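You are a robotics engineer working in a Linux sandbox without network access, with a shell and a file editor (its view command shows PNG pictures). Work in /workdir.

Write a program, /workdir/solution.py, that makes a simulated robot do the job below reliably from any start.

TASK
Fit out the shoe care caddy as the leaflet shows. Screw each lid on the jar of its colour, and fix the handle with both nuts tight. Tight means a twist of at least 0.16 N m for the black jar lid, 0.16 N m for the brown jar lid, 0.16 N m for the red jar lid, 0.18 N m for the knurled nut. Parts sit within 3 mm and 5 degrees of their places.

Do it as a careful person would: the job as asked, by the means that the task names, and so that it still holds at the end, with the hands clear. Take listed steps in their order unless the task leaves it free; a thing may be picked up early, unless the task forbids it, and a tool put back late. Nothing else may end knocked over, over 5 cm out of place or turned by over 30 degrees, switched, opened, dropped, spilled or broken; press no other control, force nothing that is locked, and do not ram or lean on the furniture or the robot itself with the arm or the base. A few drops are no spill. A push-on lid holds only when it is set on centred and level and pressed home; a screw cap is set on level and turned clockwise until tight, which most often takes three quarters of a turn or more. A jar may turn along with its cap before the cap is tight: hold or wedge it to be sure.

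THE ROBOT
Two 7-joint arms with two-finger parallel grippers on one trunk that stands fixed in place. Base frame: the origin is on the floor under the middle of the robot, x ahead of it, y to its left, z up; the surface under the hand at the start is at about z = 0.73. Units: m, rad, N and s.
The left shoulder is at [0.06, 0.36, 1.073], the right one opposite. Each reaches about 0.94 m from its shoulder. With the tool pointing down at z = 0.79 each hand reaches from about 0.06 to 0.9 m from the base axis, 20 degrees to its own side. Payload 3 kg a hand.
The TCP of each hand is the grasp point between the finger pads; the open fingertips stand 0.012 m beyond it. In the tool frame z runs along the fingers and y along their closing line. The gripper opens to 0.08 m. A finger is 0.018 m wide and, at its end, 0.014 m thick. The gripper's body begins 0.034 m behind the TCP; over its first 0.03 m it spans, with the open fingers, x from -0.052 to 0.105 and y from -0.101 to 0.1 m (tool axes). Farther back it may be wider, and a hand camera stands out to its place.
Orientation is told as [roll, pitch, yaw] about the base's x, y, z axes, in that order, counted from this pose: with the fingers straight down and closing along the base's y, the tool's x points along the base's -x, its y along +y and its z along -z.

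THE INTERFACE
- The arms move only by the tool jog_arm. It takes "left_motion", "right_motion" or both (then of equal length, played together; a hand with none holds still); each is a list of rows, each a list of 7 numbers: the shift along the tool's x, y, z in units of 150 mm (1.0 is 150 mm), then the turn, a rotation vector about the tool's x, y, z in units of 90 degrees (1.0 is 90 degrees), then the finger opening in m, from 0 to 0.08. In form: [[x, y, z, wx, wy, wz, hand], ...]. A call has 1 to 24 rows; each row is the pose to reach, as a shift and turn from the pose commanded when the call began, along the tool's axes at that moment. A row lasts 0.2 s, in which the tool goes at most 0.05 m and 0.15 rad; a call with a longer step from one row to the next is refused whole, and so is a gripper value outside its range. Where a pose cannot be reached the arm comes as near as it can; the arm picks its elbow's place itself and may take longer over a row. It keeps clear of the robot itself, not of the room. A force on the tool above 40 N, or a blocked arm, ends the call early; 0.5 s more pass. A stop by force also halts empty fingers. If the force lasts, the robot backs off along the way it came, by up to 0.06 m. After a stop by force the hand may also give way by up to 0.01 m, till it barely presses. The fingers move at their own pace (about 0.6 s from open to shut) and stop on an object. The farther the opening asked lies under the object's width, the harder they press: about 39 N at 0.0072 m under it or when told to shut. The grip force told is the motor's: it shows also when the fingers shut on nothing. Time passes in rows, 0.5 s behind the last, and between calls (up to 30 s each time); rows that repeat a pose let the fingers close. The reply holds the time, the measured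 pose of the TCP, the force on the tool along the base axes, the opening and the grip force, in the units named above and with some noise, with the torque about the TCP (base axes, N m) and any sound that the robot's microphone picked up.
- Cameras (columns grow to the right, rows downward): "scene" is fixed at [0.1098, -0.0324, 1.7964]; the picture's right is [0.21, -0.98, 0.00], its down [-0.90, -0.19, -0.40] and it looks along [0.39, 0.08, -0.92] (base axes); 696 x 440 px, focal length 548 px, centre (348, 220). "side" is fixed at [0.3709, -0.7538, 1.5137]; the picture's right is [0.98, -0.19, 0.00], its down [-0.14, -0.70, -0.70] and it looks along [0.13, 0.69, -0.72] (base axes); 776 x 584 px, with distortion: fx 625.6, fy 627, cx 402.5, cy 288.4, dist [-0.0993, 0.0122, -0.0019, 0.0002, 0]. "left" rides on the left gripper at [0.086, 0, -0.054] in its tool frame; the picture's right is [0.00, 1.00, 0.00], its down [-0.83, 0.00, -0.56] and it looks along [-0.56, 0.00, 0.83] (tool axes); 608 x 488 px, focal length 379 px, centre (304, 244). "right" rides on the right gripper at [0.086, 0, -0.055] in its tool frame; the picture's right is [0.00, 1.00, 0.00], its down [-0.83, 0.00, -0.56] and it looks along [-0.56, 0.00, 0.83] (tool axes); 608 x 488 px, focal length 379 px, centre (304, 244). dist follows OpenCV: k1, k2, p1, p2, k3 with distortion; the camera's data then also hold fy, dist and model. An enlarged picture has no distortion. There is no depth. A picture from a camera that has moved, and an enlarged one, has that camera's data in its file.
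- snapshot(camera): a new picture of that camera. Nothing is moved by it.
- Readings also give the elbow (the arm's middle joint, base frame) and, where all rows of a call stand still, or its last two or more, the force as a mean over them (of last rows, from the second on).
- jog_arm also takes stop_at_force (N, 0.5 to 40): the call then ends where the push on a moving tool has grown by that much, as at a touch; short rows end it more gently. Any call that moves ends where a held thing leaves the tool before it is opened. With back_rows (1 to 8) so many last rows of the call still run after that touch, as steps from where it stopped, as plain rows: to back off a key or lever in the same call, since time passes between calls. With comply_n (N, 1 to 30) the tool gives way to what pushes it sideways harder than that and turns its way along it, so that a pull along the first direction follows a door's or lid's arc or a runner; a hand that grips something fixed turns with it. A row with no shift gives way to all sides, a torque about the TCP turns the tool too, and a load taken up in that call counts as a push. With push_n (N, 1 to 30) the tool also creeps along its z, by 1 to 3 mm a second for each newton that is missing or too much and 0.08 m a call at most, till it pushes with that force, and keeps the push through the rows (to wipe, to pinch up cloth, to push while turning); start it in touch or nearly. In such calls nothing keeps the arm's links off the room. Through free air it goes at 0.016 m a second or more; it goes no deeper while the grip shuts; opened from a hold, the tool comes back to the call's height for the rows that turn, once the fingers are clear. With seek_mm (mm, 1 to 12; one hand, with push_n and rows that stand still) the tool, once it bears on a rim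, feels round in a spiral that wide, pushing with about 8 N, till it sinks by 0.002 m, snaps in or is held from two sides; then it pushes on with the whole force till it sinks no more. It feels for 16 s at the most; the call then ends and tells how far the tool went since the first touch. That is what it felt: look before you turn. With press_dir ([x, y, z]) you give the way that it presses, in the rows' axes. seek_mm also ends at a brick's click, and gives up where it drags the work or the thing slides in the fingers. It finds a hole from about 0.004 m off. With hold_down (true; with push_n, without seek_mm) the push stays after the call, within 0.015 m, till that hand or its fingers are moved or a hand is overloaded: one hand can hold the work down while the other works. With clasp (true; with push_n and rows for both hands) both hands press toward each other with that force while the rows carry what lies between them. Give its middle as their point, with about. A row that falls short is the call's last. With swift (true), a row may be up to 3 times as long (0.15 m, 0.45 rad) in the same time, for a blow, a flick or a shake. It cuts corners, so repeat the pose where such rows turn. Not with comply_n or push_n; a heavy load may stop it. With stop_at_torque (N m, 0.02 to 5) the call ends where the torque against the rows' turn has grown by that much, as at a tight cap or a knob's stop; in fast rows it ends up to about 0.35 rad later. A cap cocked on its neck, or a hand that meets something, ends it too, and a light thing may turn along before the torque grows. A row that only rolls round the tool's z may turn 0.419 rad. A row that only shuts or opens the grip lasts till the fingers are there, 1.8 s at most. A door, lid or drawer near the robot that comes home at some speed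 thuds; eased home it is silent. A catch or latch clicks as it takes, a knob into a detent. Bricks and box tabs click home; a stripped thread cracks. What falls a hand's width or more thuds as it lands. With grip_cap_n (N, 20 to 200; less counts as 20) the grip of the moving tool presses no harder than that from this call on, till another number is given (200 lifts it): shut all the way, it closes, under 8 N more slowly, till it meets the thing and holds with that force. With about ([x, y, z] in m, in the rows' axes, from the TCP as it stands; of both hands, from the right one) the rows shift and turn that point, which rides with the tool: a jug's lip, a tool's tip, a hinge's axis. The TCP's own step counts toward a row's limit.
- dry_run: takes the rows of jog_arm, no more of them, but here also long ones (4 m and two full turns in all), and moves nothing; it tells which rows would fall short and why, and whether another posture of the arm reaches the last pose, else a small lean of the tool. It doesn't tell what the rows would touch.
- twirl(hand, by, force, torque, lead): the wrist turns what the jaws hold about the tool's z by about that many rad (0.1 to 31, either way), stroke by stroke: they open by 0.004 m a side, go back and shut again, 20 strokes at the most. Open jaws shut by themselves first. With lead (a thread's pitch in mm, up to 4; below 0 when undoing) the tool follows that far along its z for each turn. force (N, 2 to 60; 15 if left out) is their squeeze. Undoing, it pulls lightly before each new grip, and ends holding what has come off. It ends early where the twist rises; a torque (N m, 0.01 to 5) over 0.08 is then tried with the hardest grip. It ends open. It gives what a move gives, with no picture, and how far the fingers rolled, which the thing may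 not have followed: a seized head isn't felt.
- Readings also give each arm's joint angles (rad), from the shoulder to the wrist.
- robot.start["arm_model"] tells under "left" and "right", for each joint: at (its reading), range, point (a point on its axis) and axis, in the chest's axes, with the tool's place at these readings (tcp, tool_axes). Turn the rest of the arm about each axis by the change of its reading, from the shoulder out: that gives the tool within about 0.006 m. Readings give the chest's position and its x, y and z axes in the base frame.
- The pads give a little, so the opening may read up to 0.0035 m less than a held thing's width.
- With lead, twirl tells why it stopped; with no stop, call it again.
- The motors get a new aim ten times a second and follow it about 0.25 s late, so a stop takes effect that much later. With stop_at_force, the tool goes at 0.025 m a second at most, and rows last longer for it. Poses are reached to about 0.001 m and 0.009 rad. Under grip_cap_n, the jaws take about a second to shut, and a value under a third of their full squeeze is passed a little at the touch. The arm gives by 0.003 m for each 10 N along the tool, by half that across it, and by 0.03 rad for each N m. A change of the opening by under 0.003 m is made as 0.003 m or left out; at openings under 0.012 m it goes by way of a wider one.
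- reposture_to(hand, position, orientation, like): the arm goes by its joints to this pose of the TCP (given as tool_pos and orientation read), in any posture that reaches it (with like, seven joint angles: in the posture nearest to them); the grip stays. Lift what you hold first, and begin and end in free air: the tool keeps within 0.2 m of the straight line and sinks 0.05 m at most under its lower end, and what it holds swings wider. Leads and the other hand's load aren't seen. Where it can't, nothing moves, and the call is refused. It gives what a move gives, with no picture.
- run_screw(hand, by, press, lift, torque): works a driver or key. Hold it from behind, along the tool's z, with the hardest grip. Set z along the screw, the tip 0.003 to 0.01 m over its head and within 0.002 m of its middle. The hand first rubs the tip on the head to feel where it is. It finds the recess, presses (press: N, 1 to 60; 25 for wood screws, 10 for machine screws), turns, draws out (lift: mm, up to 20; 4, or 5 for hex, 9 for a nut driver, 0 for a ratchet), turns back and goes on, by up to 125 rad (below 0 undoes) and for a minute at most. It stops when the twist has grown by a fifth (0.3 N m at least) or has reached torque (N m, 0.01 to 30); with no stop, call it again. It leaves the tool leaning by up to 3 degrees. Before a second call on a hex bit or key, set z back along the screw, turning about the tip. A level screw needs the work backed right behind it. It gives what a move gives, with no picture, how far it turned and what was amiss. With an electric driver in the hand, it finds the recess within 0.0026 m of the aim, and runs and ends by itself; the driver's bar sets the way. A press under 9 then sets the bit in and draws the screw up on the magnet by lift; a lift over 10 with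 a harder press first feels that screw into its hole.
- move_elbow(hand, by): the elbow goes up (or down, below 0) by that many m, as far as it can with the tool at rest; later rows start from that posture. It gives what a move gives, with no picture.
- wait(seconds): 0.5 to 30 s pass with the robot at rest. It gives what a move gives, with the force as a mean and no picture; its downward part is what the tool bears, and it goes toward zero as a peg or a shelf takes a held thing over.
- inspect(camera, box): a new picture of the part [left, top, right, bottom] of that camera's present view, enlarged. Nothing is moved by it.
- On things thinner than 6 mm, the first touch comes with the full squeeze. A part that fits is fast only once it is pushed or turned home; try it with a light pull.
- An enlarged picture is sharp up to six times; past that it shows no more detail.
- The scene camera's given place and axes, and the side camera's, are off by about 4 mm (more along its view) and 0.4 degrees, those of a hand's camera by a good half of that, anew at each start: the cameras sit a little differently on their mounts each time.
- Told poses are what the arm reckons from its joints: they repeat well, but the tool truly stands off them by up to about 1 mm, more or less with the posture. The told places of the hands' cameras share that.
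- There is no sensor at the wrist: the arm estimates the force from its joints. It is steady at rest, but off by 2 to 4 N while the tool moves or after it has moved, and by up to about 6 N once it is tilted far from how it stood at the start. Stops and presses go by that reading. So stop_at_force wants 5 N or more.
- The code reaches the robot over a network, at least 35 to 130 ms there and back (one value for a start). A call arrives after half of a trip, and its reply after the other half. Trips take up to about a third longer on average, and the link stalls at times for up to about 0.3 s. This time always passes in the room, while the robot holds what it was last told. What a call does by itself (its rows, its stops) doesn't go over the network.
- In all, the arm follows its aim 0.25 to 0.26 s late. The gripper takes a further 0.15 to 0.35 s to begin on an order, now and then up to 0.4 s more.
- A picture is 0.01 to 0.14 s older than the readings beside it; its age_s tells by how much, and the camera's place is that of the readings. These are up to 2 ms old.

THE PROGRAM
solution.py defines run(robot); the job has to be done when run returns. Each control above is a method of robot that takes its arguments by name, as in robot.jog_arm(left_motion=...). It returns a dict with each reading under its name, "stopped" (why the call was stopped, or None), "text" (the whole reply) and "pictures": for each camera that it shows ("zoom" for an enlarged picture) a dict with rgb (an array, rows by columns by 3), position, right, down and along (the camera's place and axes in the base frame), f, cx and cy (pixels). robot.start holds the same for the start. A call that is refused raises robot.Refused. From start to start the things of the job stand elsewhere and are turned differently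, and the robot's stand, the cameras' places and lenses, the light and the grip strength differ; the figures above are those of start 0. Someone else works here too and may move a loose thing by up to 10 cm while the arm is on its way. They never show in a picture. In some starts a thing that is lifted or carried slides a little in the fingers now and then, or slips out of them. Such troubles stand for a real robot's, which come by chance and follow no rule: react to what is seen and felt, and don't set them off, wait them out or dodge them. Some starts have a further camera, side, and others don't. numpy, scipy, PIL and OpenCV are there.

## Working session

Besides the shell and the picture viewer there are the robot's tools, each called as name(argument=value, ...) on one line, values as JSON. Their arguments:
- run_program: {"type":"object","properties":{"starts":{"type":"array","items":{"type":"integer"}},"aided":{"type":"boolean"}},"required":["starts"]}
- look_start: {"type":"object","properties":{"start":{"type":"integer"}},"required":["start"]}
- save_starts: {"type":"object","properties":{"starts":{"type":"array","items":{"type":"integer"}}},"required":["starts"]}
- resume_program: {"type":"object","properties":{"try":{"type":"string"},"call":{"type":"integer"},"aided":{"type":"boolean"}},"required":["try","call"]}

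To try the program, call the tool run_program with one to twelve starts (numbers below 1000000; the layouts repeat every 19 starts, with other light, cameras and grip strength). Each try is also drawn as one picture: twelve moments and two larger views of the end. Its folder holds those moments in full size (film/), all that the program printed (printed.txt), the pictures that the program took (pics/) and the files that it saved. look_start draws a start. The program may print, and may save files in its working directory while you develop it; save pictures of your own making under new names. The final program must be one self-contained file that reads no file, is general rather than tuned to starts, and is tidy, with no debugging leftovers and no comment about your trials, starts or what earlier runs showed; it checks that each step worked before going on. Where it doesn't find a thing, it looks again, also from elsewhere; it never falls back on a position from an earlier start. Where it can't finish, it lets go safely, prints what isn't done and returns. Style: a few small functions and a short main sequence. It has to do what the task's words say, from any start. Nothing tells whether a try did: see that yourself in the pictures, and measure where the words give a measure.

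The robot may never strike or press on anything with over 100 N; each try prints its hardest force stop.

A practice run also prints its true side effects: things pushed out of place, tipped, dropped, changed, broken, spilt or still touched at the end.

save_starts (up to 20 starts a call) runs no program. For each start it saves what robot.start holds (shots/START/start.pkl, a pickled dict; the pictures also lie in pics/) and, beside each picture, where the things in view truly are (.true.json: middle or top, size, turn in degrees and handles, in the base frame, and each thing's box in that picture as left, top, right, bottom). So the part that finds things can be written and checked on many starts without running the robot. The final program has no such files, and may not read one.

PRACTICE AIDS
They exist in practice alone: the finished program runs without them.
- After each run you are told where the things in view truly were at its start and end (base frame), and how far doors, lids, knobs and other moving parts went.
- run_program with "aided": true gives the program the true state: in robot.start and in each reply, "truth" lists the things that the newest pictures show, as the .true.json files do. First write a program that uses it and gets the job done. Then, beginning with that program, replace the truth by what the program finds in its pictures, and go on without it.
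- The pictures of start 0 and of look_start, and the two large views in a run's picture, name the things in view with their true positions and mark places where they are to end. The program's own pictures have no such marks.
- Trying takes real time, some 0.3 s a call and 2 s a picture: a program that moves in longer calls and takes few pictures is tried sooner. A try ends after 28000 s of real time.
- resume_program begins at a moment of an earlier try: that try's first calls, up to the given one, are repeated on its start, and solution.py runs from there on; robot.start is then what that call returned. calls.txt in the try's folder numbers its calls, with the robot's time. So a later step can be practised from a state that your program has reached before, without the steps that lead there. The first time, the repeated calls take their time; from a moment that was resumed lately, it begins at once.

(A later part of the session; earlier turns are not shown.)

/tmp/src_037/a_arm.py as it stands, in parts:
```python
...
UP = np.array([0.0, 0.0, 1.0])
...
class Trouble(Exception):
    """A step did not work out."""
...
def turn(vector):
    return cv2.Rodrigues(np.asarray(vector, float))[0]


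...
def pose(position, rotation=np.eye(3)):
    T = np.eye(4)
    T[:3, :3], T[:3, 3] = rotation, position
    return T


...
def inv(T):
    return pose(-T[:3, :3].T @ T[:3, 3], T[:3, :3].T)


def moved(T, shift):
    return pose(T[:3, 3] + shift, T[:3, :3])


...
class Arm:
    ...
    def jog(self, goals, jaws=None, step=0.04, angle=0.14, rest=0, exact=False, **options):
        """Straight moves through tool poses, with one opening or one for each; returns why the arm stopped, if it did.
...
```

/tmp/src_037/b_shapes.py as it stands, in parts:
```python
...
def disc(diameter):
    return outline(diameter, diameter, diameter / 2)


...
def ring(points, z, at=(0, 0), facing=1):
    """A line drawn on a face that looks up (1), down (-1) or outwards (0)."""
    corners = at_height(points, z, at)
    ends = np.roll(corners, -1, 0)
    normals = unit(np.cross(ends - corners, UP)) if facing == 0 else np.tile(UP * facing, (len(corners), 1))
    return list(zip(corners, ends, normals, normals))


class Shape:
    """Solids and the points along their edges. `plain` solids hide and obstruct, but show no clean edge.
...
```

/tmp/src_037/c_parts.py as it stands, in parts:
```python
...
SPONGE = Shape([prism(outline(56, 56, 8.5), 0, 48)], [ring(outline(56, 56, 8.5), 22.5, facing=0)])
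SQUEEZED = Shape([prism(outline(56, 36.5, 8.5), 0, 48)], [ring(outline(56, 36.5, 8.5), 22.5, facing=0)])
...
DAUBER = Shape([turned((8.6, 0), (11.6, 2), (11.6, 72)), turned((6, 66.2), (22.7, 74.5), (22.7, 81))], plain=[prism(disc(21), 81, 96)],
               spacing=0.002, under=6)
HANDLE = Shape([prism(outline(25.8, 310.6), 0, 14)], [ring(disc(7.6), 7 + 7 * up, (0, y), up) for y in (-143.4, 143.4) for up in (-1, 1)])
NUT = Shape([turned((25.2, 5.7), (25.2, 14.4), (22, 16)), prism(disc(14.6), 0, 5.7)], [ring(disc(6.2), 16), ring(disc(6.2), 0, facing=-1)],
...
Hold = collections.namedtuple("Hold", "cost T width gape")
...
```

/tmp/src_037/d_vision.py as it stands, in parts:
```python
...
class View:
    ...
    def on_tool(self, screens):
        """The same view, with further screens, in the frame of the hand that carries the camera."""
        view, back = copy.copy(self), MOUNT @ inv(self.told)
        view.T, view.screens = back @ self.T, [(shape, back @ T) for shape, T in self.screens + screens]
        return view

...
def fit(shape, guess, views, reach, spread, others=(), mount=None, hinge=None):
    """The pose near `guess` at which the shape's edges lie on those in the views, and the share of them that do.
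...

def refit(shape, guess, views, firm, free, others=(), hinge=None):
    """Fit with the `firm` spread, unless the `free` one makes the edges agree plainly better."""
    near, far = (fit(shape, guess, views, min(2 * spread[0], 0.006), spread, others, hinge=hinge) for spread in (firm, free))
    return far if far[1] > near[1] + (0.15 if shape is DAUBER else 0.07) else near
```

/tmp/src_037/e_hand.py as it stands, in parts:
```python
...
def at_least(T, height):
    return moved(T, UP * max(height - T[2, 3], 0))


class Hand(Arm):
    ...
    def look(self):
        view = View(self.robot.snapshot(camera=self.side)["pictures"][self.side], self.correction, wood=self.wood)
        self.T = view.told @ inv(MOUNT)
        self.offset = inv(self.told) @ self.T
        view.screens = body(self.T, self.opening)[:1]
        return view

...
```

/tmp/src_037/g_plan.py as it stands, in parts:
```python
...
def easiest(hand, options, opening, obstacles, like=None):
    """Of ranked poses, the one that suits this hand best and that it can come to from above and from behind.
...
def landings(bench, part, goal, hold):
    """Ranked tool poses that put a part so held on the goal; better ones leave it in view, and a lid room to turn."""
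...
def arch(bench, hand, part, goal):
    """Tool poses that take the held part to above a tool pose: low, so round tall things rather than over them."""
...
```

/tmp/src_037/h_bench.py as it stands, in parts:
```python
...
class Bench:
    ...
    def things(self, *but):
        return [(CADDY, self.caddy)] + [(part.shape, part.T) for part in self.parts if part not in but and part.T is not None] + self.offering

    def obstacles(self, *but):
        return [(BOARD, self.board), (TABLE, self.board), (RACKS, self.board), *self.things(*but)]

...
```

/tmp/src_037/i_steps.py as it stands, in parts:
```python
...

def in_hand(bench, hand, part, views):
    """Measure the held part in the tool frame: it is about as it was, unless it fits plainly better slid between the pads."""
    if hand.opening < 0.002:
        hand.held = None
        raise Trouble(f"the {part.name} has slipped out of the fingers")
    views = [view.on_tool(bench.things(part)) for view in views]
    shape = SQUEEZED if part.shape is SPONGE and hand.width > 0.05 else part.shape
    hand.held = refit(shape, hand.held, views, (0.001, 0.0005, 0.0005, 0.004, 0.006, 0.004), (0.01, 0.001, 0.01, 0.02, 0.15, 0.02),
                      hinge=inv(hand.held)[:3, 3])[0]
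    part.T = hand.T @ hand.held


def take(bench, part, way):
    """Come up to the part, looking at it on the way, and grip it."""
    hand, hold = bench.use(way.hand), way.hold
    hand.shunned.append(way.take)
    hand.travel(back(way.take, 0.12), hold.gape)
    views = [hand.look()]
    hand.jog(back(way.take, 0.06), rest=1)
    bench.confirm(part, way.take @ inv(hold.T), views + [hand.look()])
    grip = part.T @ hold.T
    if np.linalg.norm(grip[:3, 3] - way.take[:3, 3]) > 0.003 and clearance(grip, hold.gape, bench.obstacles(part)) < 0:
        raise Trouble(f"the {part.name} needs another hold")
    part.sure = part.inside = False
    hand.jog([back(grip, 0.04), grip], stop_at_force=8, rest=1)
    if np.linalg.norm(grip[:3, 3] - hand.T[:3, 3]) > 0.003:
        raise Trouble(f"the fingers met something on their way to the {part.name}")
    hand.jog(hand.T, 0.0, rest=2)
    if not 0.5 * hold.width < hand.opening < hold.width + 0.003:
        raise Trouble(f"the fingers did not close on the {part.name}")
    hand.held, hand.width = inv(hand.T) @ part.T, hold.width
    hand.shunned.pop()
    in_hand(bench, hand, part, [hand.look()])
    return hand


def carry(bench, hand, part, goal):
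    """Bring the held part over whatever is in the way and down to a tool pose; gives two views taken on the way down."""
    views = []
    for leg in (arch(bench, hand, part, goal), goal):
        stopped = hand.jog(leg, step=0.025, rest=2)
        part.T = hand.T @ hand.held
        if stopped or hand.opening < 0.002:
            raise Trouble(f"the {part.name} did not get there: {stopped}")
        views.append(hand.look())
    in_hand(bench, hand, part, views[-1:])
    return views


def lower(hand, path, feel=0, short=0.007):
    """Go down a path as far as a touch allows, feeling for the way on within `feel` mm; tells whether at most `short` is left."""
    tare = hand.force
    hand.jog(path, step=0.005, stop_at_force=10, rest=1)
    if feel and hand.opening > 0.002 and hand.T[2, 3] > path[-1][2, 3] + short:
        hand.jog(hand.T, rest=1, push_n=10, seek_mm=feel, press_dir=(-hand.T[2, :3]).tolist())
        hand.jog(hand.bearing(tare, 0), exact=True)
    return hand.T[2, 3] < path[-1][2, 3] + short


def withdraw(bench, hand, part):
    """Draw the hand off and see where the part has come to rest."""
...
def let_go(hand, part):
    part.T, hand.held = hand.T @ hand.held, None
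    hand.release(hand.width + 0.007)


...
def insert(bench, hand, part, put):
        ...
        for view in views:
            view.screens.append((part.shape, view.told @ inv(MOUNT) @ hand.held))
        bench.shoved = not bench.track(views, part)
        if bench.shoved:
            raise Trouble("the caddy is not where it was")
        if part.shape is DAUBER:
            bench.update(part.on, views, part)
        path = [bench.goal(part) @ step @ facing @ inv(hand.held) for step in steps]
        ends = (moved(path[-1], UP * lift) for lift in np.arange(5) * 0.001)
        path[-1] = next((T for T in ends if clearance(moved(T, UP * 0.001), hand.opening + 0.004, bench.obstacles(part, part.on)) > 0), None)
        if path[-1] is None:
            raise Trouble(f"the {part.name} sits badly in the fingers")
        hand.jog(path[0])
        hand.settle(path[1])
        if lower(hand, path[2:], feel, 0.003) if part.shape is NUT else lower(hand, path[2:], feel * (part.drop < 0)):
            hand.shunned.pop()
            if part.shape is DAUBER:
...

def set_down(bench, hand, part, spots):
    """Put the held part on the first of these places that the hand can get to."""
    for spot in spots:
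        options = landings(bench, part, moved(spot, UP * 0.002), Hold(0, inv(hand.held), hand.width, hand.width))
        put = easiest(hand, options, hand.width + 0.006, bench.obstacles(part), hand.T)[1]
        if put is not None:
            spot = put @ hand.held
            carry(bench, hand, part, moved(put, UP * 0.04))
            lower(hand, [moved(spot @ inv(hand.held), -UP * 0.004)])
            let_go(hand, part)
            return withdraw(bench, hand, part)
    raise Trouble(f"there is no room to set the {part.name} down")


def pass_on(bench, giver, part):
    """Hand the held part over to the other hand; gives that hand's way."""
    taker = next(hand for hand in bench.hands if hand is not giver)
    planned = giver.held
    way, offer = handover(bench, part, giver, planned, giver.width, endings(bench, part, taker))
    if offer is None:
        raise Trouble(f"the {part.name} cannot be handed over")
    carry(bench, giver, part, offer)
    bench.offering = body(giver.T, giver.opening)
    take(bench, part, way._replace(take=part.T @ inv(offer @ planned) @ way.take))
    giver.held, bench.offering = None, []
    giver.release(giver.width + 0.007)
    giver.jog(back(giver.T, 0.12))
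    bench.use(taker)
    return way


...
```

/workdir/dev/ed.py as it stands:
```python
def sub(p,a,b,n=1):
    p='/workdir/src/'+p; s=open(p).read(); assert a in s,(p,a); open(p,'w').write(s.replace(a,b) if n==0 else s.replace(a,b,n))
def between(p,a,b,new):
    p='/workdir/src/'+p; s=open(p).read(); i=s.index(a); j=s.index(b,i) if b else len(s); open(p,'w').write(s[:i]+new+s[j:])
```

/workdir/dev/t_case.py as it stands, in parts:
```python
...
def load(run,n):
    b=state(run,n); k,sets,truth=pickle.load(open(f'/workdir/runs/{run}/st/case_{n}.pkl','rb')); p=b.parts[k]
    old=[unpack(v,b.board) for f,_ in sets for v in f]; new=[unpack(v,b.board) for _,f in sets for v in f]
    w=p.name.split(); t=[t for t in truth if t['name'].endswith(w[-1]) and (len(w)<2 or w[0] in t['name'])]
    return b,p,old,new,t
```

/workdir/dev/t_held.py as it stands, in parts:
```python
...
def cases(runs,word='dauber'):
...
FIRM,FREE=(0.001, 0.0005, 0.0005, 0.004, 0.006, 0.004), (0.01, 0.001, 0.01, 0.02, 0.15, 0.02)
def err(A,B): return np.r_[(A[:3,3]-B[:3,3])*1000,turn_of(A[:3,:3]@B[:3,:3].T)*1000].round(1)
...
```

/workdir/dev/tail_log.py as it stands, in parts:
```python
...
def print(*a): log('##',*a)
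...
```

View /tmp/p.png

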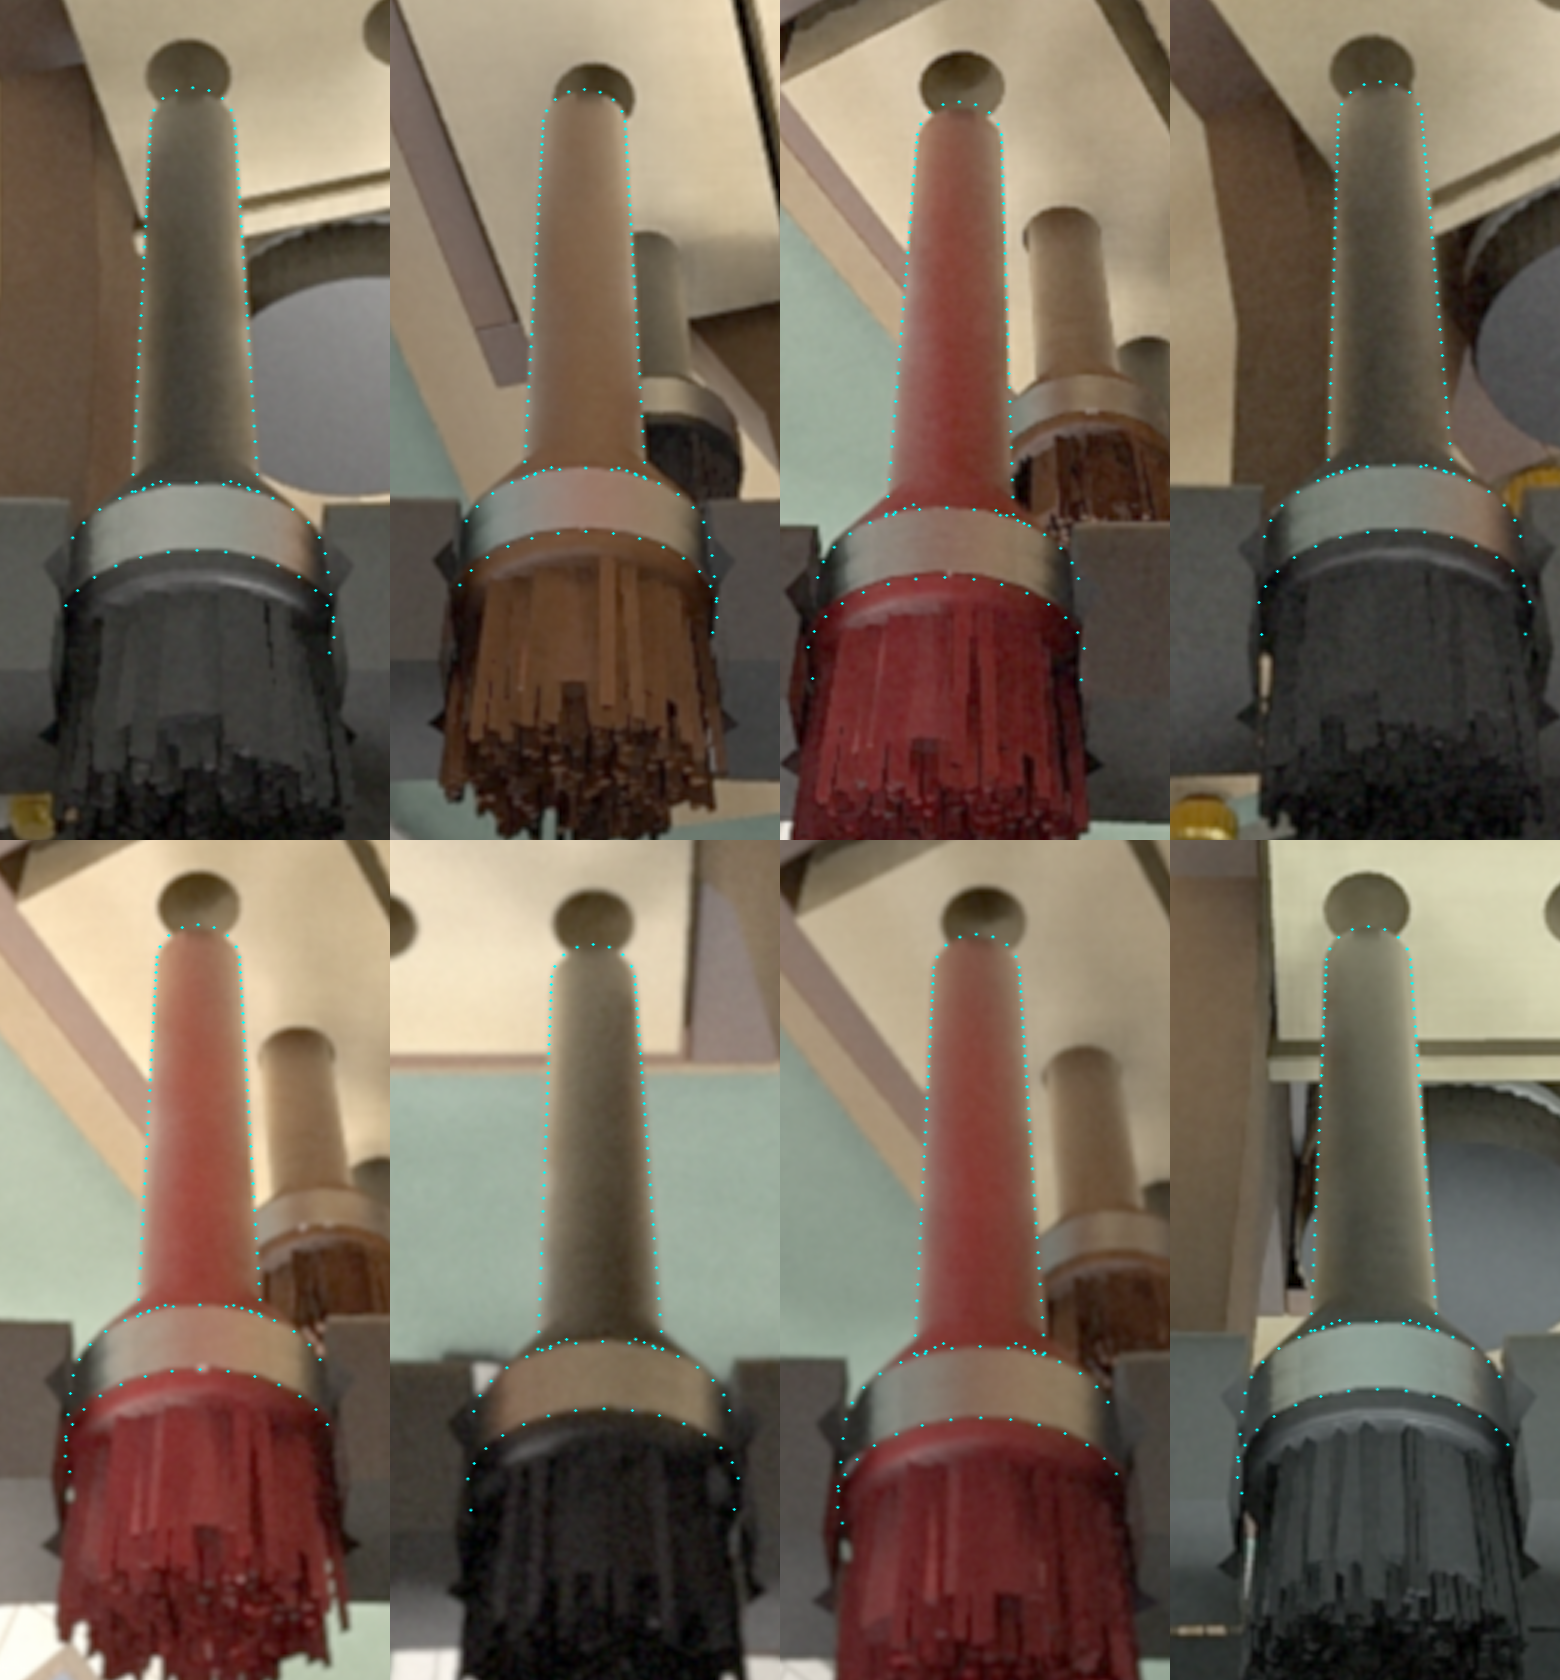

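```bash
cd /workdir/dev; export PYTHONPATH=.:$PYTHONPATH OMP_NUM_THREADS=1; cat ed.py; cat > t_held4.py <<'E'
from t_held import *
C=pickle.load(open('/tmp/heldcases.pkl','rb'))
def tipped(k): return Shape(DAUBER.solids[:2],ring and [ring(disc(11.6),2,facing=0)]*k,DAUBER.solids[2:],spacing=.002)
def mk(shape,free,margin,angles,dzs,reach):
    def f(G,v):
        h=inv(G)[:3,3]; near=fit(shape,G,v,.002,FIRM,hinge=h)
        far=max((fit(shape,pose([0,0,dz],turn([0,s,0]))@G,v,reach,free,hinge=h) for s in angles for dz in dzs),key=lambda r:r[1])
        return (far if far[1]>near[1]+margin else near)[0]
    return f
V={'tip4 multi':mk(tipped(4),(0.0005,0.001,0.002,0.02,0.03,0.02),.08,(-.1,-.05,0,.05,.1),(0,.004),.002),
   }
P=[(0,0,0),(.03,2,0),(-.03,2,0),(.08,4,0),(-.08,4,0),(0,4,0),(.05,3,1.5),(-.05,3,-1.5)]
for k,f in V.items():
    row=[]
    for ang,dz,dx in P:
        E=[]
        for run,name,A,v in C[::2]:
            G=inv(pose([dx/1000,0,dz/1000],turn([0,ang,0])))@A
            E.append(err(f(G,v),A)[[0,2,4]])
        E=np.abs(E); row.append(f'{np.median(E[:,0]):.1f}/{E[:,0].max():.1f}({(E[:,0]>2.5).sum()})')
    print(f'{k:16s}',' '.join(f'{r:12s}' for r in row),flush=True)
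E
time python3 t_held4.py
```

```text
def sub(p,a,b,n=1):
    p='/workdir/src/'+p; s=open(p).read(); assert a in s,(p,a); open(p,'w').write(s.replace(a,b) if n==0 else s.replace(a,b,n))
def between(p,a,b,new):
    p='/workdir/src/'+p; s=open(p).read(); i=s.index(a); j=s.index(b,i) if b else len(s); open(p,'w').write(s[:i]+new+s[j:])
tip4 multi       0.3/1.1(0)   0.2/1.0(0)   0.3/7.9(3)   0.3/1.0(0)   0.3/7.9(4)   0.4/7.7(2)   1.0/8.2(3)   0.4/0.8(0)  
real	1m6.245s
user	1m5.311s
sys	0m0.730s
```

```bash
cd /workdir; for r in 035_start101 035_start102 035_start104 037_start105 037_start106 037_start107 037_start108 039_start109 039_start110 039_start111 039_start113 039_start114 039_start115; do echo "== $r"; awk '/^STATE .* sponge/{p=1} /^STATE .* brush/{p=0} p&&/^== |SQUEEZED|nudge|## sponge/' runs/$r/log.txt | head -9 | sed 's/  */ /g; s/fit SQUEEZED n=1//' | cut -c1-140; done
```

```text
== 035_start101
== sponge left insert cost=2.7 hold=0.40 w=0.056 take [ 145. 18. 40. 70. -201. 563.] put [ -28. -104. 66. -156. -157. -1562.] 1s
  r=2 share=0.50 [-1. 0.6 -0.3 -0.3 -3.5 0.8]
  r=6 share=0.65 [ -5.8 -0.8 2.7 5.7 -29.2 6. ]
  r=2 share=0.63 [ 0.2 0.2 -0.1 -0.3 0.7 0.7]
  r=6 share=0.67 [ 0.9 0.2 -0.8 -2.6 19.6 9.6]
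## nudge [-0.6 -4.5 0.2] [ 0. 0. -0.4]
## nudge [-0.6 -2.9 0.4] [-0. -0. -0.6]
## nudge [-0.2 -2.4 0.3] [-0. -0. -0.2]
## sponge: 1.3 mm and 0.2 degrees off its place
== 035_start102
== sponge right insert cost=2.5 hold=0.00 w=0.056 take [ 21. -258. 50. -8. -24. 896.] put [ -29. -102. 64. 0. 2. 1569.] 1s
  r=2 share=0.52 [-1. -0.5 0.7 0. -1.9 -0.5]
  r=6 share=0.66 [ -5.4 -0.2 3. 7.1 -36.1 8.8]
  r=2 share=0.66 [ 0.5 0.2 -0.3 0.2 1.1 -0.1]
  r=6 share=0.65 [ 0.7 0.2 -0.5 2.6 2.1 0.6]
## nudge [0.4 4. 0.4] [ 0.1 -0. -0.1]
## nudge [-0.8 2.4 0.4] [0. 0. 0.2]
## nudge [-0.8 1.7 0.6] [-0. 0.1 0.3]
## sponge: 1.5 mm and 1.7 degrees off its place
== 035_start104
== sponge right insert cost=2.6 hold=0.00 w=0.056 take [ 75. -274. 50. 7. -34. 653.] put [ -29. -104. 64. 1. -1. 1574.] 1s
  r=2 share=0.59 [-1.2 0.1 -0.4 0.8 -3.6 0.6]
  r=6 share=0.58 [ -4.5 -1. 1.4 2.4 -24.6 -4.3]
  r=2 share=0.61 [-0.1 -0.1 0. 0.2 -1.1 0. ]
  r=6 share=0.64 [ -2.9 -0.7 1.5 6.2 -19.7 -2. ]
## nudge [-0.6 1.8 0.3] [ 0.1 0.1 -0. ]
## sponge: 1.3 mm and 0.9 degrees off its place
== 037_start105
== sponge right insert cost=2.6 hold=0.00 w=0.056 take [ 137. -234. 42. 190. 214. 1674.] put [ -30. -103. 64. 1. 0. 1573.] 1s
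  r=2 share=0.58 [ 0.4 0.7 0.8 -1.6 0.7 -0.7]
  r=6 share=0.72 [ -4.9 -0.6 4.2 0.3 -36.3 -9.3]
  r=2 share=0.68 [-0. 0. -0.1 -0.2 -1.5 0.3]
  r=6 share=0.69 [-0.1 0. -0. -0.5 -2.1 1.2]
## nudge [-0.9 3.8 0.3] [0. 0.1 0.5]
## sponge: 0.8 mm and 0.2 degrees off its place
== 037_start106
== sponge right insert cost=2.6 hold=0.00 w=0.056 take [ 140. -180. 44. 180. 139. 1536.] put [ -31. -104. 66. 1. -2. 1569.] 1s
  r=2 share=0.56 [ 1.2 -0.3 0.2 0.8 -0.8 0. ]
  r=6 share=0.75 [-0.1 -0.7 2.5 23.9 5.4 -4.4]
  r=2 share=0.65 [-0.3 -0.1 0.2 1.1 -0.3 -0.7]
  r=6 share=0.69 [ -1.8 -1.2 1. 23.6 -20.5 3.3]
## sponge: 1.8 mm and 0.5 degrees off its place
== 037_start107
== sponge right insert cost=2.9 hold=0.40 w=0.056 take [ 139. -159. 44. 6. 33. 4.] put [ -30. -103. 66. -155. -156. -1562.] 1s
  r=2 share=0.59 [-0.8 0.3 -0.5 -0.8 -1.8 -0.4]
  r=6 share=0.70 [ -4.6 -0.5 1.9 1.7 -33.4 2. ]
  r=2 share=0.71 [-0.3 0. 0. 0.7 -1.8 -0.4]
  r=6 share=0.68 [ -0.5 -0.3 -0.6 8.2 -14.6 13.6]
## nudge [-0.5 -4. 0.2] [ 0.1 0.1 -0.1]
## nudge [-0.7 -2.6 0.8] [ 0.1 0. -0.6]
## nudge [-0.7 -1.7 0.6] [ 0.1 -0. -1. ]
## sponge: 0.9 mm and 0.1 degrees off its place
== 037_start108
== sponge left insert cost=2.5 hold=0.40 w=0.056 take [ 150. -104. 40. -53. -245. -587.] put [ -36. -97. 66. -158. -153. -1589.] 1s
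  r=2 share=0.72 [-1.2 0.5 -0.8 -0.2 -4. -0.1]
  r=6 share=0.72 [-1.1 0.6 -0.9 -0.5 -5. -2.3]
  r=2 share=0.46 [ 0.7 0.4 -0.4 -1.2 -1.8 0.5]
  r=6 share=0.69 [ 1.8 0.6 2.7 -7.9 6.2 4.8]
## sponge: 0.8 mm and 0.3 degrees off its place
== 039_start109
== sponge right insert cost=2.6 hold=0.00 w=0.056 take [ 160. -153. 40. -50. 14. 2026.] put [ -30. -104. 65. 0. -2. 1567.] 2s
  r=2 share=0.66 [-2. 0.6 0.4 -0.1 1. 1. ]
  r=6 share=0.68 [-2. 0.7 0.5 0.8 9.2 0.7]
  r=2 share=0.67 [-0.2 0.2 0.2 -1.4 3.1 -0.1]
  r=6 share=0.70 [ 2. -0.3 -1. 13.8 39.1 -6.3]
## nudge [-0.5 3.3 0.2] [ 0.1 -0.1 0.4]
## sponge: 0.6 mm and 0.3 degrees off its place
== 039_start110
== sponge left insert cost=2.7 hold=0.40 w=0.056 take [ 147. 26. 40. 22. -193. 238.] put [ -27. -102. 66. -157. -156. -1568.] 1s
  r=2 share=0.51 [-0.7 0.2 -0.5 -0.7 0.2 -0. ]
  r=6 share=0.62 [ -5.5 -0.6 2.4 -3.6 -19.1 -17.2]
  r=2 share=0.62 [ 0.3 0.3 -0.3 -1.9 -0.8 1.3]
  r=6 share=0.67 [ 0.7 0.5 -0.4 -8.5 -13.2 0.1]
## nudge [ 0. -3.5 0.1] [0. 0.1 0.4]
## sponge: 1.2 mm and 0.7 degrees off its place
== 039_start111
== sponge right insert cost=2.5 hold=0.00 w=0.056 take [ 158. -245. 37. 4. -7. 1004.] put [ -31. -104. 63. 1. -5. 1572.] 1s
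  r=2 share=0.64 [ 0. -0.3 -0.5 0.1 1.2 0.1]
  r=6 share=0.69 [ -0.6 -0.5 -0.6 5.8 -20.7 -0.2]
  r=2 share=0.61 [ 0.2 0. -0.1 -0.2 3.5 0.3]
  r=6 share=0.72 [ -1.8 -0.2 1.1 4.2 -24.2 -3.5]
## nudge [-0.1 2.9 -0.2] [ 0.1 -0.1 -0.1]
## sponge: 0.7 mm and 0.4 degrees off its place
== 039_start113
== sponge right insert cost=2.9 hold=0.40 w=0.056 take [ 134. -216. 47. 38. 58. 172.] put [ -28. -102. 68. -156. -158. -1554.] 1s
  r=2 share=0.52 [-0.7 0.5 -0.5 0.8 -0.9 0.5]
  r=6 share=0.62 [ -5.6 -1.1 2.6 10.3 -37.4 -4.8]
  r=2 share=0.64 [ 0.3 0.1 -0.3 -0.2 0.1 0.5]
  r=6 share=0.64 [ 0.4 0.2 -0.4 -2.2 0.2 1.8]
## nudge [-0.1 -4.3 0.1] [-0.1 0.1 -0.5]
## nudge [-0.7 -2.3 0.4] [ 0.1 -0. -0.9]
## sponge: 1.6 mm and 1.2 degrees off its place
== 039_start114
== sponge right insert cost=2.6 hold=0.00 w=0.056 take [ 156. -292. 39. 5. -13. 726.] put [ -25. -104. 65. -5. -1. 1580.] 2s
  r=2 share=0.58 [-0.7 0.2 0.3 0.1 4. 0.6]
  r=6 share=0.65 [ -5.8 -1.1 3.1 11.9 -39.6 4.1]
  r=2 share=0.50 [-0. 0. 0.1 0.4 1.5 0.2]
  r=6 share=0.62 [ -4.7 -0.7 2.6 8.5 -43.2 -7.1]
## nudge [-0.6 3.9 0.2] [ 0.1 -0.2 -0.2]
## sponge: 1.4 mm and 0.5 degrees off its place
## nudge [-2.9 -1.6 0.2] [-0.1 -0.2 2.9]
## sponge: 0.6 mm and 0.8 degrees off its place
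== 039_start115
== sponge right insert cost=3.0 hold=0.40 w=0.056 take [ 143. -10. 46. 18. 74. -428.] put [ -26. -104. 67. -155. -158. -1555.] 1s
  r=2 share=0.38 [ 0.3 0.3 -0.1 -0.5 -2.9 -0.3]
  r=6 share=0.70 [ -3.1 1. 1.7 -9.9 -51.2 1.5]
  r=2 share=0.66 [-0.1 0. -0. 0.7 -0. -0.8]
  r=6 share=0.69 [ -2. -0.4 1. 10.9 -10.1 -17.2]
## sponge: 1.3 mm and 0.1 degrees off its place
```

```bash
cd /workdir/dev; export PYTHONPATH=.:$PYTHONPATH OMP_NUM_THREADS=1; python3 - <<'E'
from ed import *
sub('c_parts.py','HANDLE = Shape(','TIPPED = Shape(DAUBER.solids[:2], 4 * [ring(disc(11.6), 2, facing=0)], DAUBER.solids[2:], spacing=0.002)  # its tip counts more\nHANDLE = Shape(')
between('d_vision.py','def refit(',None,'''def refit(shape, guess, views, firm, free, others=(), hinge=None, motions=(np.eye(4),)):
    """Fit with the `firm` spread, unless the `free` one, after one of the motions, makes the edges agree plainly better."""
    near, *far = (fit(shape, start, views, min(2 * spread[0], 0.006), spread, others, hinge=hinge)
                  for start, spread in [(guess, firm)] + [(motion @ guess, free) for motion in motions])
    far = max(far, key=lambda found: found[1])
    return far if far[1] > near[1] + (0.16 if shape in (DAUBER, SQUEEZED) else 0.07) else near
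''')
between('i_steps.py','def in_hand(','def take(','''def in_hand(bench, hand, part, views):
    """Measure the held part in the tool frame: it is about as it was, unless it fits plainly better slid between the pads."""
    views = [view.on_tool(bench.things(part)) for view in views]
    shape = SQUEEZED if part.shape is SPONGE and hand.width > 0.05 else part.shape
    firm, free, slides = (0.001, 0.0005, 0.0005, 0.004, 0.006, 0.004), (0.01, 0.001, 0.01, 0.02, 0.15, 0.02), [np.eye(4)]
    if shape is DAUBER:
        shape, free = TIPPED, (0.001, 0.001, 0.002, 0.02, 0.03, 0.02)
        slides = [pose([0, 0, z], turn([0, angle, 0])) for z in (-0.004, 0, 0.004) for angle in (-0.1, -0.05, 0, 0.05, 0.1)]
    hand.held = refit(shape, hand.held, views, firm, free, hinge=inv(hand.held)[:3, 3], motions=slides)[0]
    part.T = hand.T @ hand.held


''')
sub('i_steps.py','''    in_hand(bench, hand, part, [hand.look()])
    return hand''','''    if part.shape is not DAUBER:
        in_hand(bench, hand, part, [hand.look()])
    return hand''')
between('i_steps.py','def carry(','def lower(','''def halts(part, goal):
    """Tool poses, down to a goal, at which to look at a load; a dauber's tip is told from its hole by the changing background."""
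    return [moved(goal, UP * lift) for lift in ((0.034, 0.017, 0) if part.shape is DAUBER else (0,))]


def watch(bench, hand, part, legs):
    """Move the held part leg by leg, with a view after each, and measure it in the hand; gives the views."""
    views = []
    for leg in legs:
        stopped = hand.jog(leg, step=0.025, rest=2)
        part.T = hand.T @ hand.held
        if stopped or hand.opening < 0.002:
            raise Trouble(f"the {part.name} did not get there: {stopped or 'it has left the fingers'}")
        views.append(hand.look())
    in_hand(bench, hand, part, views if part.shape is DAUBER else views[-1:])
    return views


def carry(bench, hand, part, goal):
    """Bring the held part over whatever is in the way and down to a tool pose; gives the views taken on the way down."""
    stops = halts(part, goal)
    return watch(bench, hand, part, [arch(bench, hand, part, stops[0]), *stops[-2:]])


''')
sub('i_steps.py','for lift in np.arange(5) * 0.001)','for lift in np.arange(15 if part.shape is DAUBER else 5) * 0.001)')
sub('i_steps.py','''        part.T = hand.T @ hand.held
        hand.jog(moved(hand.T, UP * (path[0][2, 3] - hand.T[2, 3])), rest=2)
        views = [hand.look()]
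        in_hand(bench, hand, part, views)
''','''        views = watch(bench, hand, part, halts(part, at_least(hand.T, path[0][2, 3])))
''')
between('i_steps.py','def set_down(','def pass_on(','''def set_down(bench, hand, part, spots):
    """Put the held part on the first of these places that the hand can get to; if it does not get down there, on the next."""
    options = (landings(bench, part, moved(spot, UP * 0.002), Hold(0, inv(hand.held), hand.width, hand.width)) for spot in spots)
    puts = (easiest(hand, poses, hand.width + 0.006, bench.obstacles(part), hand.T)[1] for poses in options)
    for tried, put in enumerate(put for put in puts if put is not None):
        spot = put @ hand.held
        carry(bench, hand, part, moved(put, UP * 0.04))
        if lower(hand, [moved(spot @ inv(hand.held), -UP * 0.004)], short=0.016) or tried:
            let_go(hand, part)
            return withdraw(bench, hand, part)
    raise Trouble(f"there is no room to set the {part.name} down")


''')
E
cat > tail_stop.py <<'E'

_fit_in2=fit_in
def fit_in(bench,part):
    if part.shape is HANDLE: raise Trouble('end of test')
    _fit_in2(bench,part)
E
echo 039_start116/st/628.pkl > resume.txt; ./mk.sh log stop; sed -n '/^def insert/,/^def set_down/p' ../src/i_steps.py
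```

```text
ok
def insert(bench, hand, part, put):
    """Carry the held part to the caddy, lower it onto its spot and let go."""
    facing = min(part.turns, key=lambda S: np.linalg.norm((bench.goal(part) @ S - put @ hand.held)[:3, :3]))
    steps = way_in(part)
    hand.shunned.append(put)
    views = carry(bench, hand, part, bench.goal(part) @ steps[0] @ facing @ inv(hand.held))
    for feel in (3, 4.5, 6):
        for view in views:
            view.screens.append((part.shape, view.told @ inv(MOUNT) @ hand.held))
        bench.shoved = not bench.track(views, part)
        if bench.shoved:
            raise Trouble("the caddy is not where it was")
        if part.shape is DAUBER:
            bench.update(part.on, views, part)
        path = [bench.goal(part) @ step @ facing @ inv(hand.held) for step in steps]
        ends = (moved(path[-1], UP * lift) for lift in np.arange(15 if part.shape is DAUBER else 5) * 0.001)
        path[-1] = next((T for T in ends if clearance(moved(T, UP * 0.001), hand.opening + 0.004, bench.obstacles(part, part.on)) > 0), None)
        if path[-1] is None:
            raise Trouble(f"the {part.name} sits badly in the fingers")
        hand.jog(path[0])
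        hand.settle(path[1])
        if lower(hand, path[2:], feel, 0.003) if part.shape is NUT else lower(hand, path[2:], feel * (part.drop < 0)):
            hand.shunned.pop()
            if part.shape is DAUBER:
                centre(bench, hand, part)
            let_go(hand, part)
            part.T = part.T @ inv(facing)
            part.T[2, 3] = part.T[2, 3] if part.shape in (LID, NUT) else bench.goal(part)[2, 3]
            return
        views = watch(bench, hand, part, halts(part, at_least(hand.T, path[0][2, 3])))
    raise Trouble(f"the {part.name} does not go in")


def set_down(bench, hand, part, spots):
```

resume_program(try="039_start116", call=628)

```text
start 116: the program ran to its end; ended at 1198 s after 96 calls; force stops 0; side effects: none; picture: runs/040_start116/film.png
truly, at the start (base frame, m): long divider middle [0.391, 0.041, 0.763], turned -90.0 degrees; short divider middle [0.423, -0.164, 0.763], turned -90.0 degrees; short divider middle [0.423, -0.206, 0.763], turned -90.0 degrees; short divider middle [0.423, -0.248, 0.763], turned -90.0 degrees; black cream jar middle [0.649, 0.39, 0.76], turned -2.0 degrees; black cream dauber middle [0.338, -0.184, 0.789], turned -90.0 degrees; brown cream jar middle [0.476, 0.407, 0.766], turned -166.0 degrees; brown cream dauber middle [0.338, -0.239, 0.789], turned -90.0 degrees; red cream jar middle [0.379, 0.365, 0.766], turned -4.0 degrees; red cream dauber middle [0.338, -0.294, 0.789], turned -90.0 degrees; dauber block middle [0.592, -0.16, 0.763], turned -170.0 degrees; shine sponge middle [0.677, -0.058, 0.754], turned 63.0 degrees; horsehair brush middle [0.573, -0.299, 0.763], turned 127.0 degrees; caddy handle middle [0.335, 0.041, 0.748], turned -90.0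 degrees; black jar lid middle [0.626, 0.274, 0.747], turned -95.0 degrees; brown jar lid middle [0.515, 0.263, 0.748], turned -172.0 degrees
truly, at the end (base frame, m): long divider middle [0.522, 0.041, 0.771], turned -90.0 degrees; short divider middle [0.488, 0.11, 0.771], turned -90.0 degrees; short divider middle [0.488, 0.041, 0.771], turned -90.0 degrees; short divider middle [0.488, -0.028, 0.771], turned -90.0 degrees; black cream jar middle [0.488, 0.145, 0.774], turned 125.0 degrees; black cream dauber middle [0.553, 0.159, 0.809], turned -54.0 degrees; brown cream jar middle [0.489, 0.075, 0.774], turned 7.0 degrees; brown cream dauber middle [0.554, 0.126, 0.809], turned -37.0 degrees; red cream jar middle [0.488, 0.007, 0.774], turned 64.0 degrees; red cream dauber middle [0.554, 0.093, 0.809], turned -55.0 degrees; dauber block middle [0.554, 0.126, 0.771], turned -90.0 degrees; shine sponge middle [0.489, -0.063, 0.773], turned 90.0 degrees; horsehair brush middle [0.554, -0.012, 0.771], turned 90.0 degrees; caddy handle middle [0.335, 0.041, 0.748], turned -90.0 degrees; black jar lid middle [0.488, 0.145, 0.795], turned -151.0 degrees; brown jar lid middle [0.489, 0.075, 0.795], turned -120.0 degrees
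94s; black dauber: 0.7/0.0 | brown dauber: 0.7/0.0 | red dauber: 0.5/0.0 | Stopping: end of test. Not done: handle, nut, nut.
```

```bash
cd /workdir/dev; export PYTHONPATH=.:$PYTHONPATH OMP_NUM_THREADS=1; grep -n "TIPPED" ../runs/040_start116/log.txt | head -18 | cut -c1-120; cat > t_held5.py <<'E'
from t_held import *
P=[(0,0,0),(.03,2,0),(-.03,2,0),(.08,4,0),(-.08,4,0),(0,4,0),(.05,3,1.5),(-.05,3,-1.5),(.12,6,0),(-.12,6,0),(-.05,3,2),(.04,-3,0)]
class H: width=.022; T=np.eye(4)
print(' '*10,*(f'{str(p):16s}' for p in P))
for run,name,b,part,vs in cases(sys.argv[1:]):
    h=H(); h.held=inv(part.holds[0].T); in_hand(b,h,part,vs); A=h.held; row=[]; t=time.time()
    for ang,dz,dx in P:
        h.held=inv(pose([dx/1000,0,dz/1000],turn([0,ang,0])))@A; in_hand(b,h,part,vs); row.append(str(err(h.held,A)[[0,2]]))
    print(run,name[:5],*(f'{r:16s}' for r in row),f'{(time.time()-t)/len(P):.1f}s',flush=True)
E
python3 t_held5.py 040
```

```text
24:   fit TIPPED n=3 r=2 share=0.85 [-0.2 -0.1 -0.7 -2.4 -8.8 -0.1]
25:   fit TIPPED n=3 r=2 share=0.54 [ 2.7 -0.6  0.5  2.1 26.3 -0.2]
26:   fit TIPPED n=3 r=2 share=0.77 [ 5.9 -0.   0.2 -4.9 51.9  1.6]
27:   fit TIPPED n=3 r=2 share=0.77 [ 1.6 -0.   0.2 -4.8  2.9  1.6]
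28:   fit TIPPED n=3 r=2 share=0.77 [ -2.7  -0.    0.4  -4.7 -46.1   1.7]
29:   fit TIPPED n=3 r=2 share=0.60 [ -2.9  -0.1   2.4  -2.6 -28.3  -0.2]
30:   fit TIPPED n=3 r=2 share=0.71 [ 5.2 -0.4 -1.7  1.4 40.2  3.2]
31:   fit TIPPED n=3 r=2 share=0.87 [ 4.7 -0.  -2.  -3.9 31.4 -0.4]
32:   fit TIPPED n=3 r=2 share=0.87 [  0.5  -0.   -2.   -3.9 -18.   -0.2]
33:   fit TIPPED n=3 r=2 share=0.71 [-0.1 -0.1 -0.3 -3.1 -3.3 -0.2]
34:   fit TIPPED n=3 r=2 share=0.66 [ 0.7 -0.3  1.   0.4 23.  -1.3]
35:   fit TIPPED n=3 r=2 share=0.80 [ 6.   0.  -1.  -4.8 31.5 -0.1]
36:   fit TIPPED n=3 r=2 share=0.79 [  1.7   0.   -1.1  -4.8 -17.3   0. ]
37:   fit TIPPED n=3 r=2 share=0.79 [ -2.6   0.   -1.   -4.8 -66.2   0.1]
38:   fit TIPPED n=3 r=2 share=0.58 [-0.3 -0.  -1.8 -4.  -3.7  0.9]
39:   fit TIPPED n=3 r=2 share=0.68 [ 0.2 -0.2 -2.  -0.1 19.3  0. ]
76:   fit TIPPED n=3 r=2 share=0.83 [-0.8 -0.  -0.4 -1.6 -4.1 -0. ]
77:   fit TIPPED n=3 r=2 share=0.75 [  0.3   0.7   2.8 -11.7   1.6   0.3]
           (0, 0, 0)        (0.03, 2, 0)     (-0.03, 2, 0)    (0.08, 4, 0)     (-0.08, 4, 0)    (0, 4, 0)        (0.05, 3, 1.5)   (-0.05, 3, -1.5) (0.12, 6, 0)     (-0.12, 6, 0)    (-0.05, 3, 2)    (0.04, -3, 0)   
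116 black [ 0.3 -0.6]      [ 1. -2.]        [ 0.7 -1.4]      [ 0.7 -1.4]      [ 0.6 -1.3]      [ 0.6 -1.2]      [ 0.4 -0.8]      [ 0.8 -1.5]      [ 0.7 -1.5]      [ 0.7 -1.3]      [ 2.7 -4.3]      [ 0.5 -1.1]      1.9s
116 brown [ 0.2 -0.4]      [ 1.2 -2.2]      [ 1.  -1.8]      [ 0.8 -1.6]      [ 2.7 -4.2]      [ 0.9 -1.7]      [ 0.1 -0.2]      [ 1.1 -2. ]      [ 1.  -1.8]      [ 0.9 -1.7]      [ 2.6 -4.1]      [ 0.9 -1.7]      1.9s
116 red d [ 0.1 -0.2]      [ 1.1 -2.1]      [ 1.  -1.8]      [ 0.9 -1.6]      [ 0.9 -1.6]      [ 0.9 -1.7]      [-0.2  0.4]      [ 1.1 -2.1]      [ 1.  -1.8]      [ 0.9 -1.7]      [-0.5  1. ]      [ 0.9 -1.7]      2.0s
```

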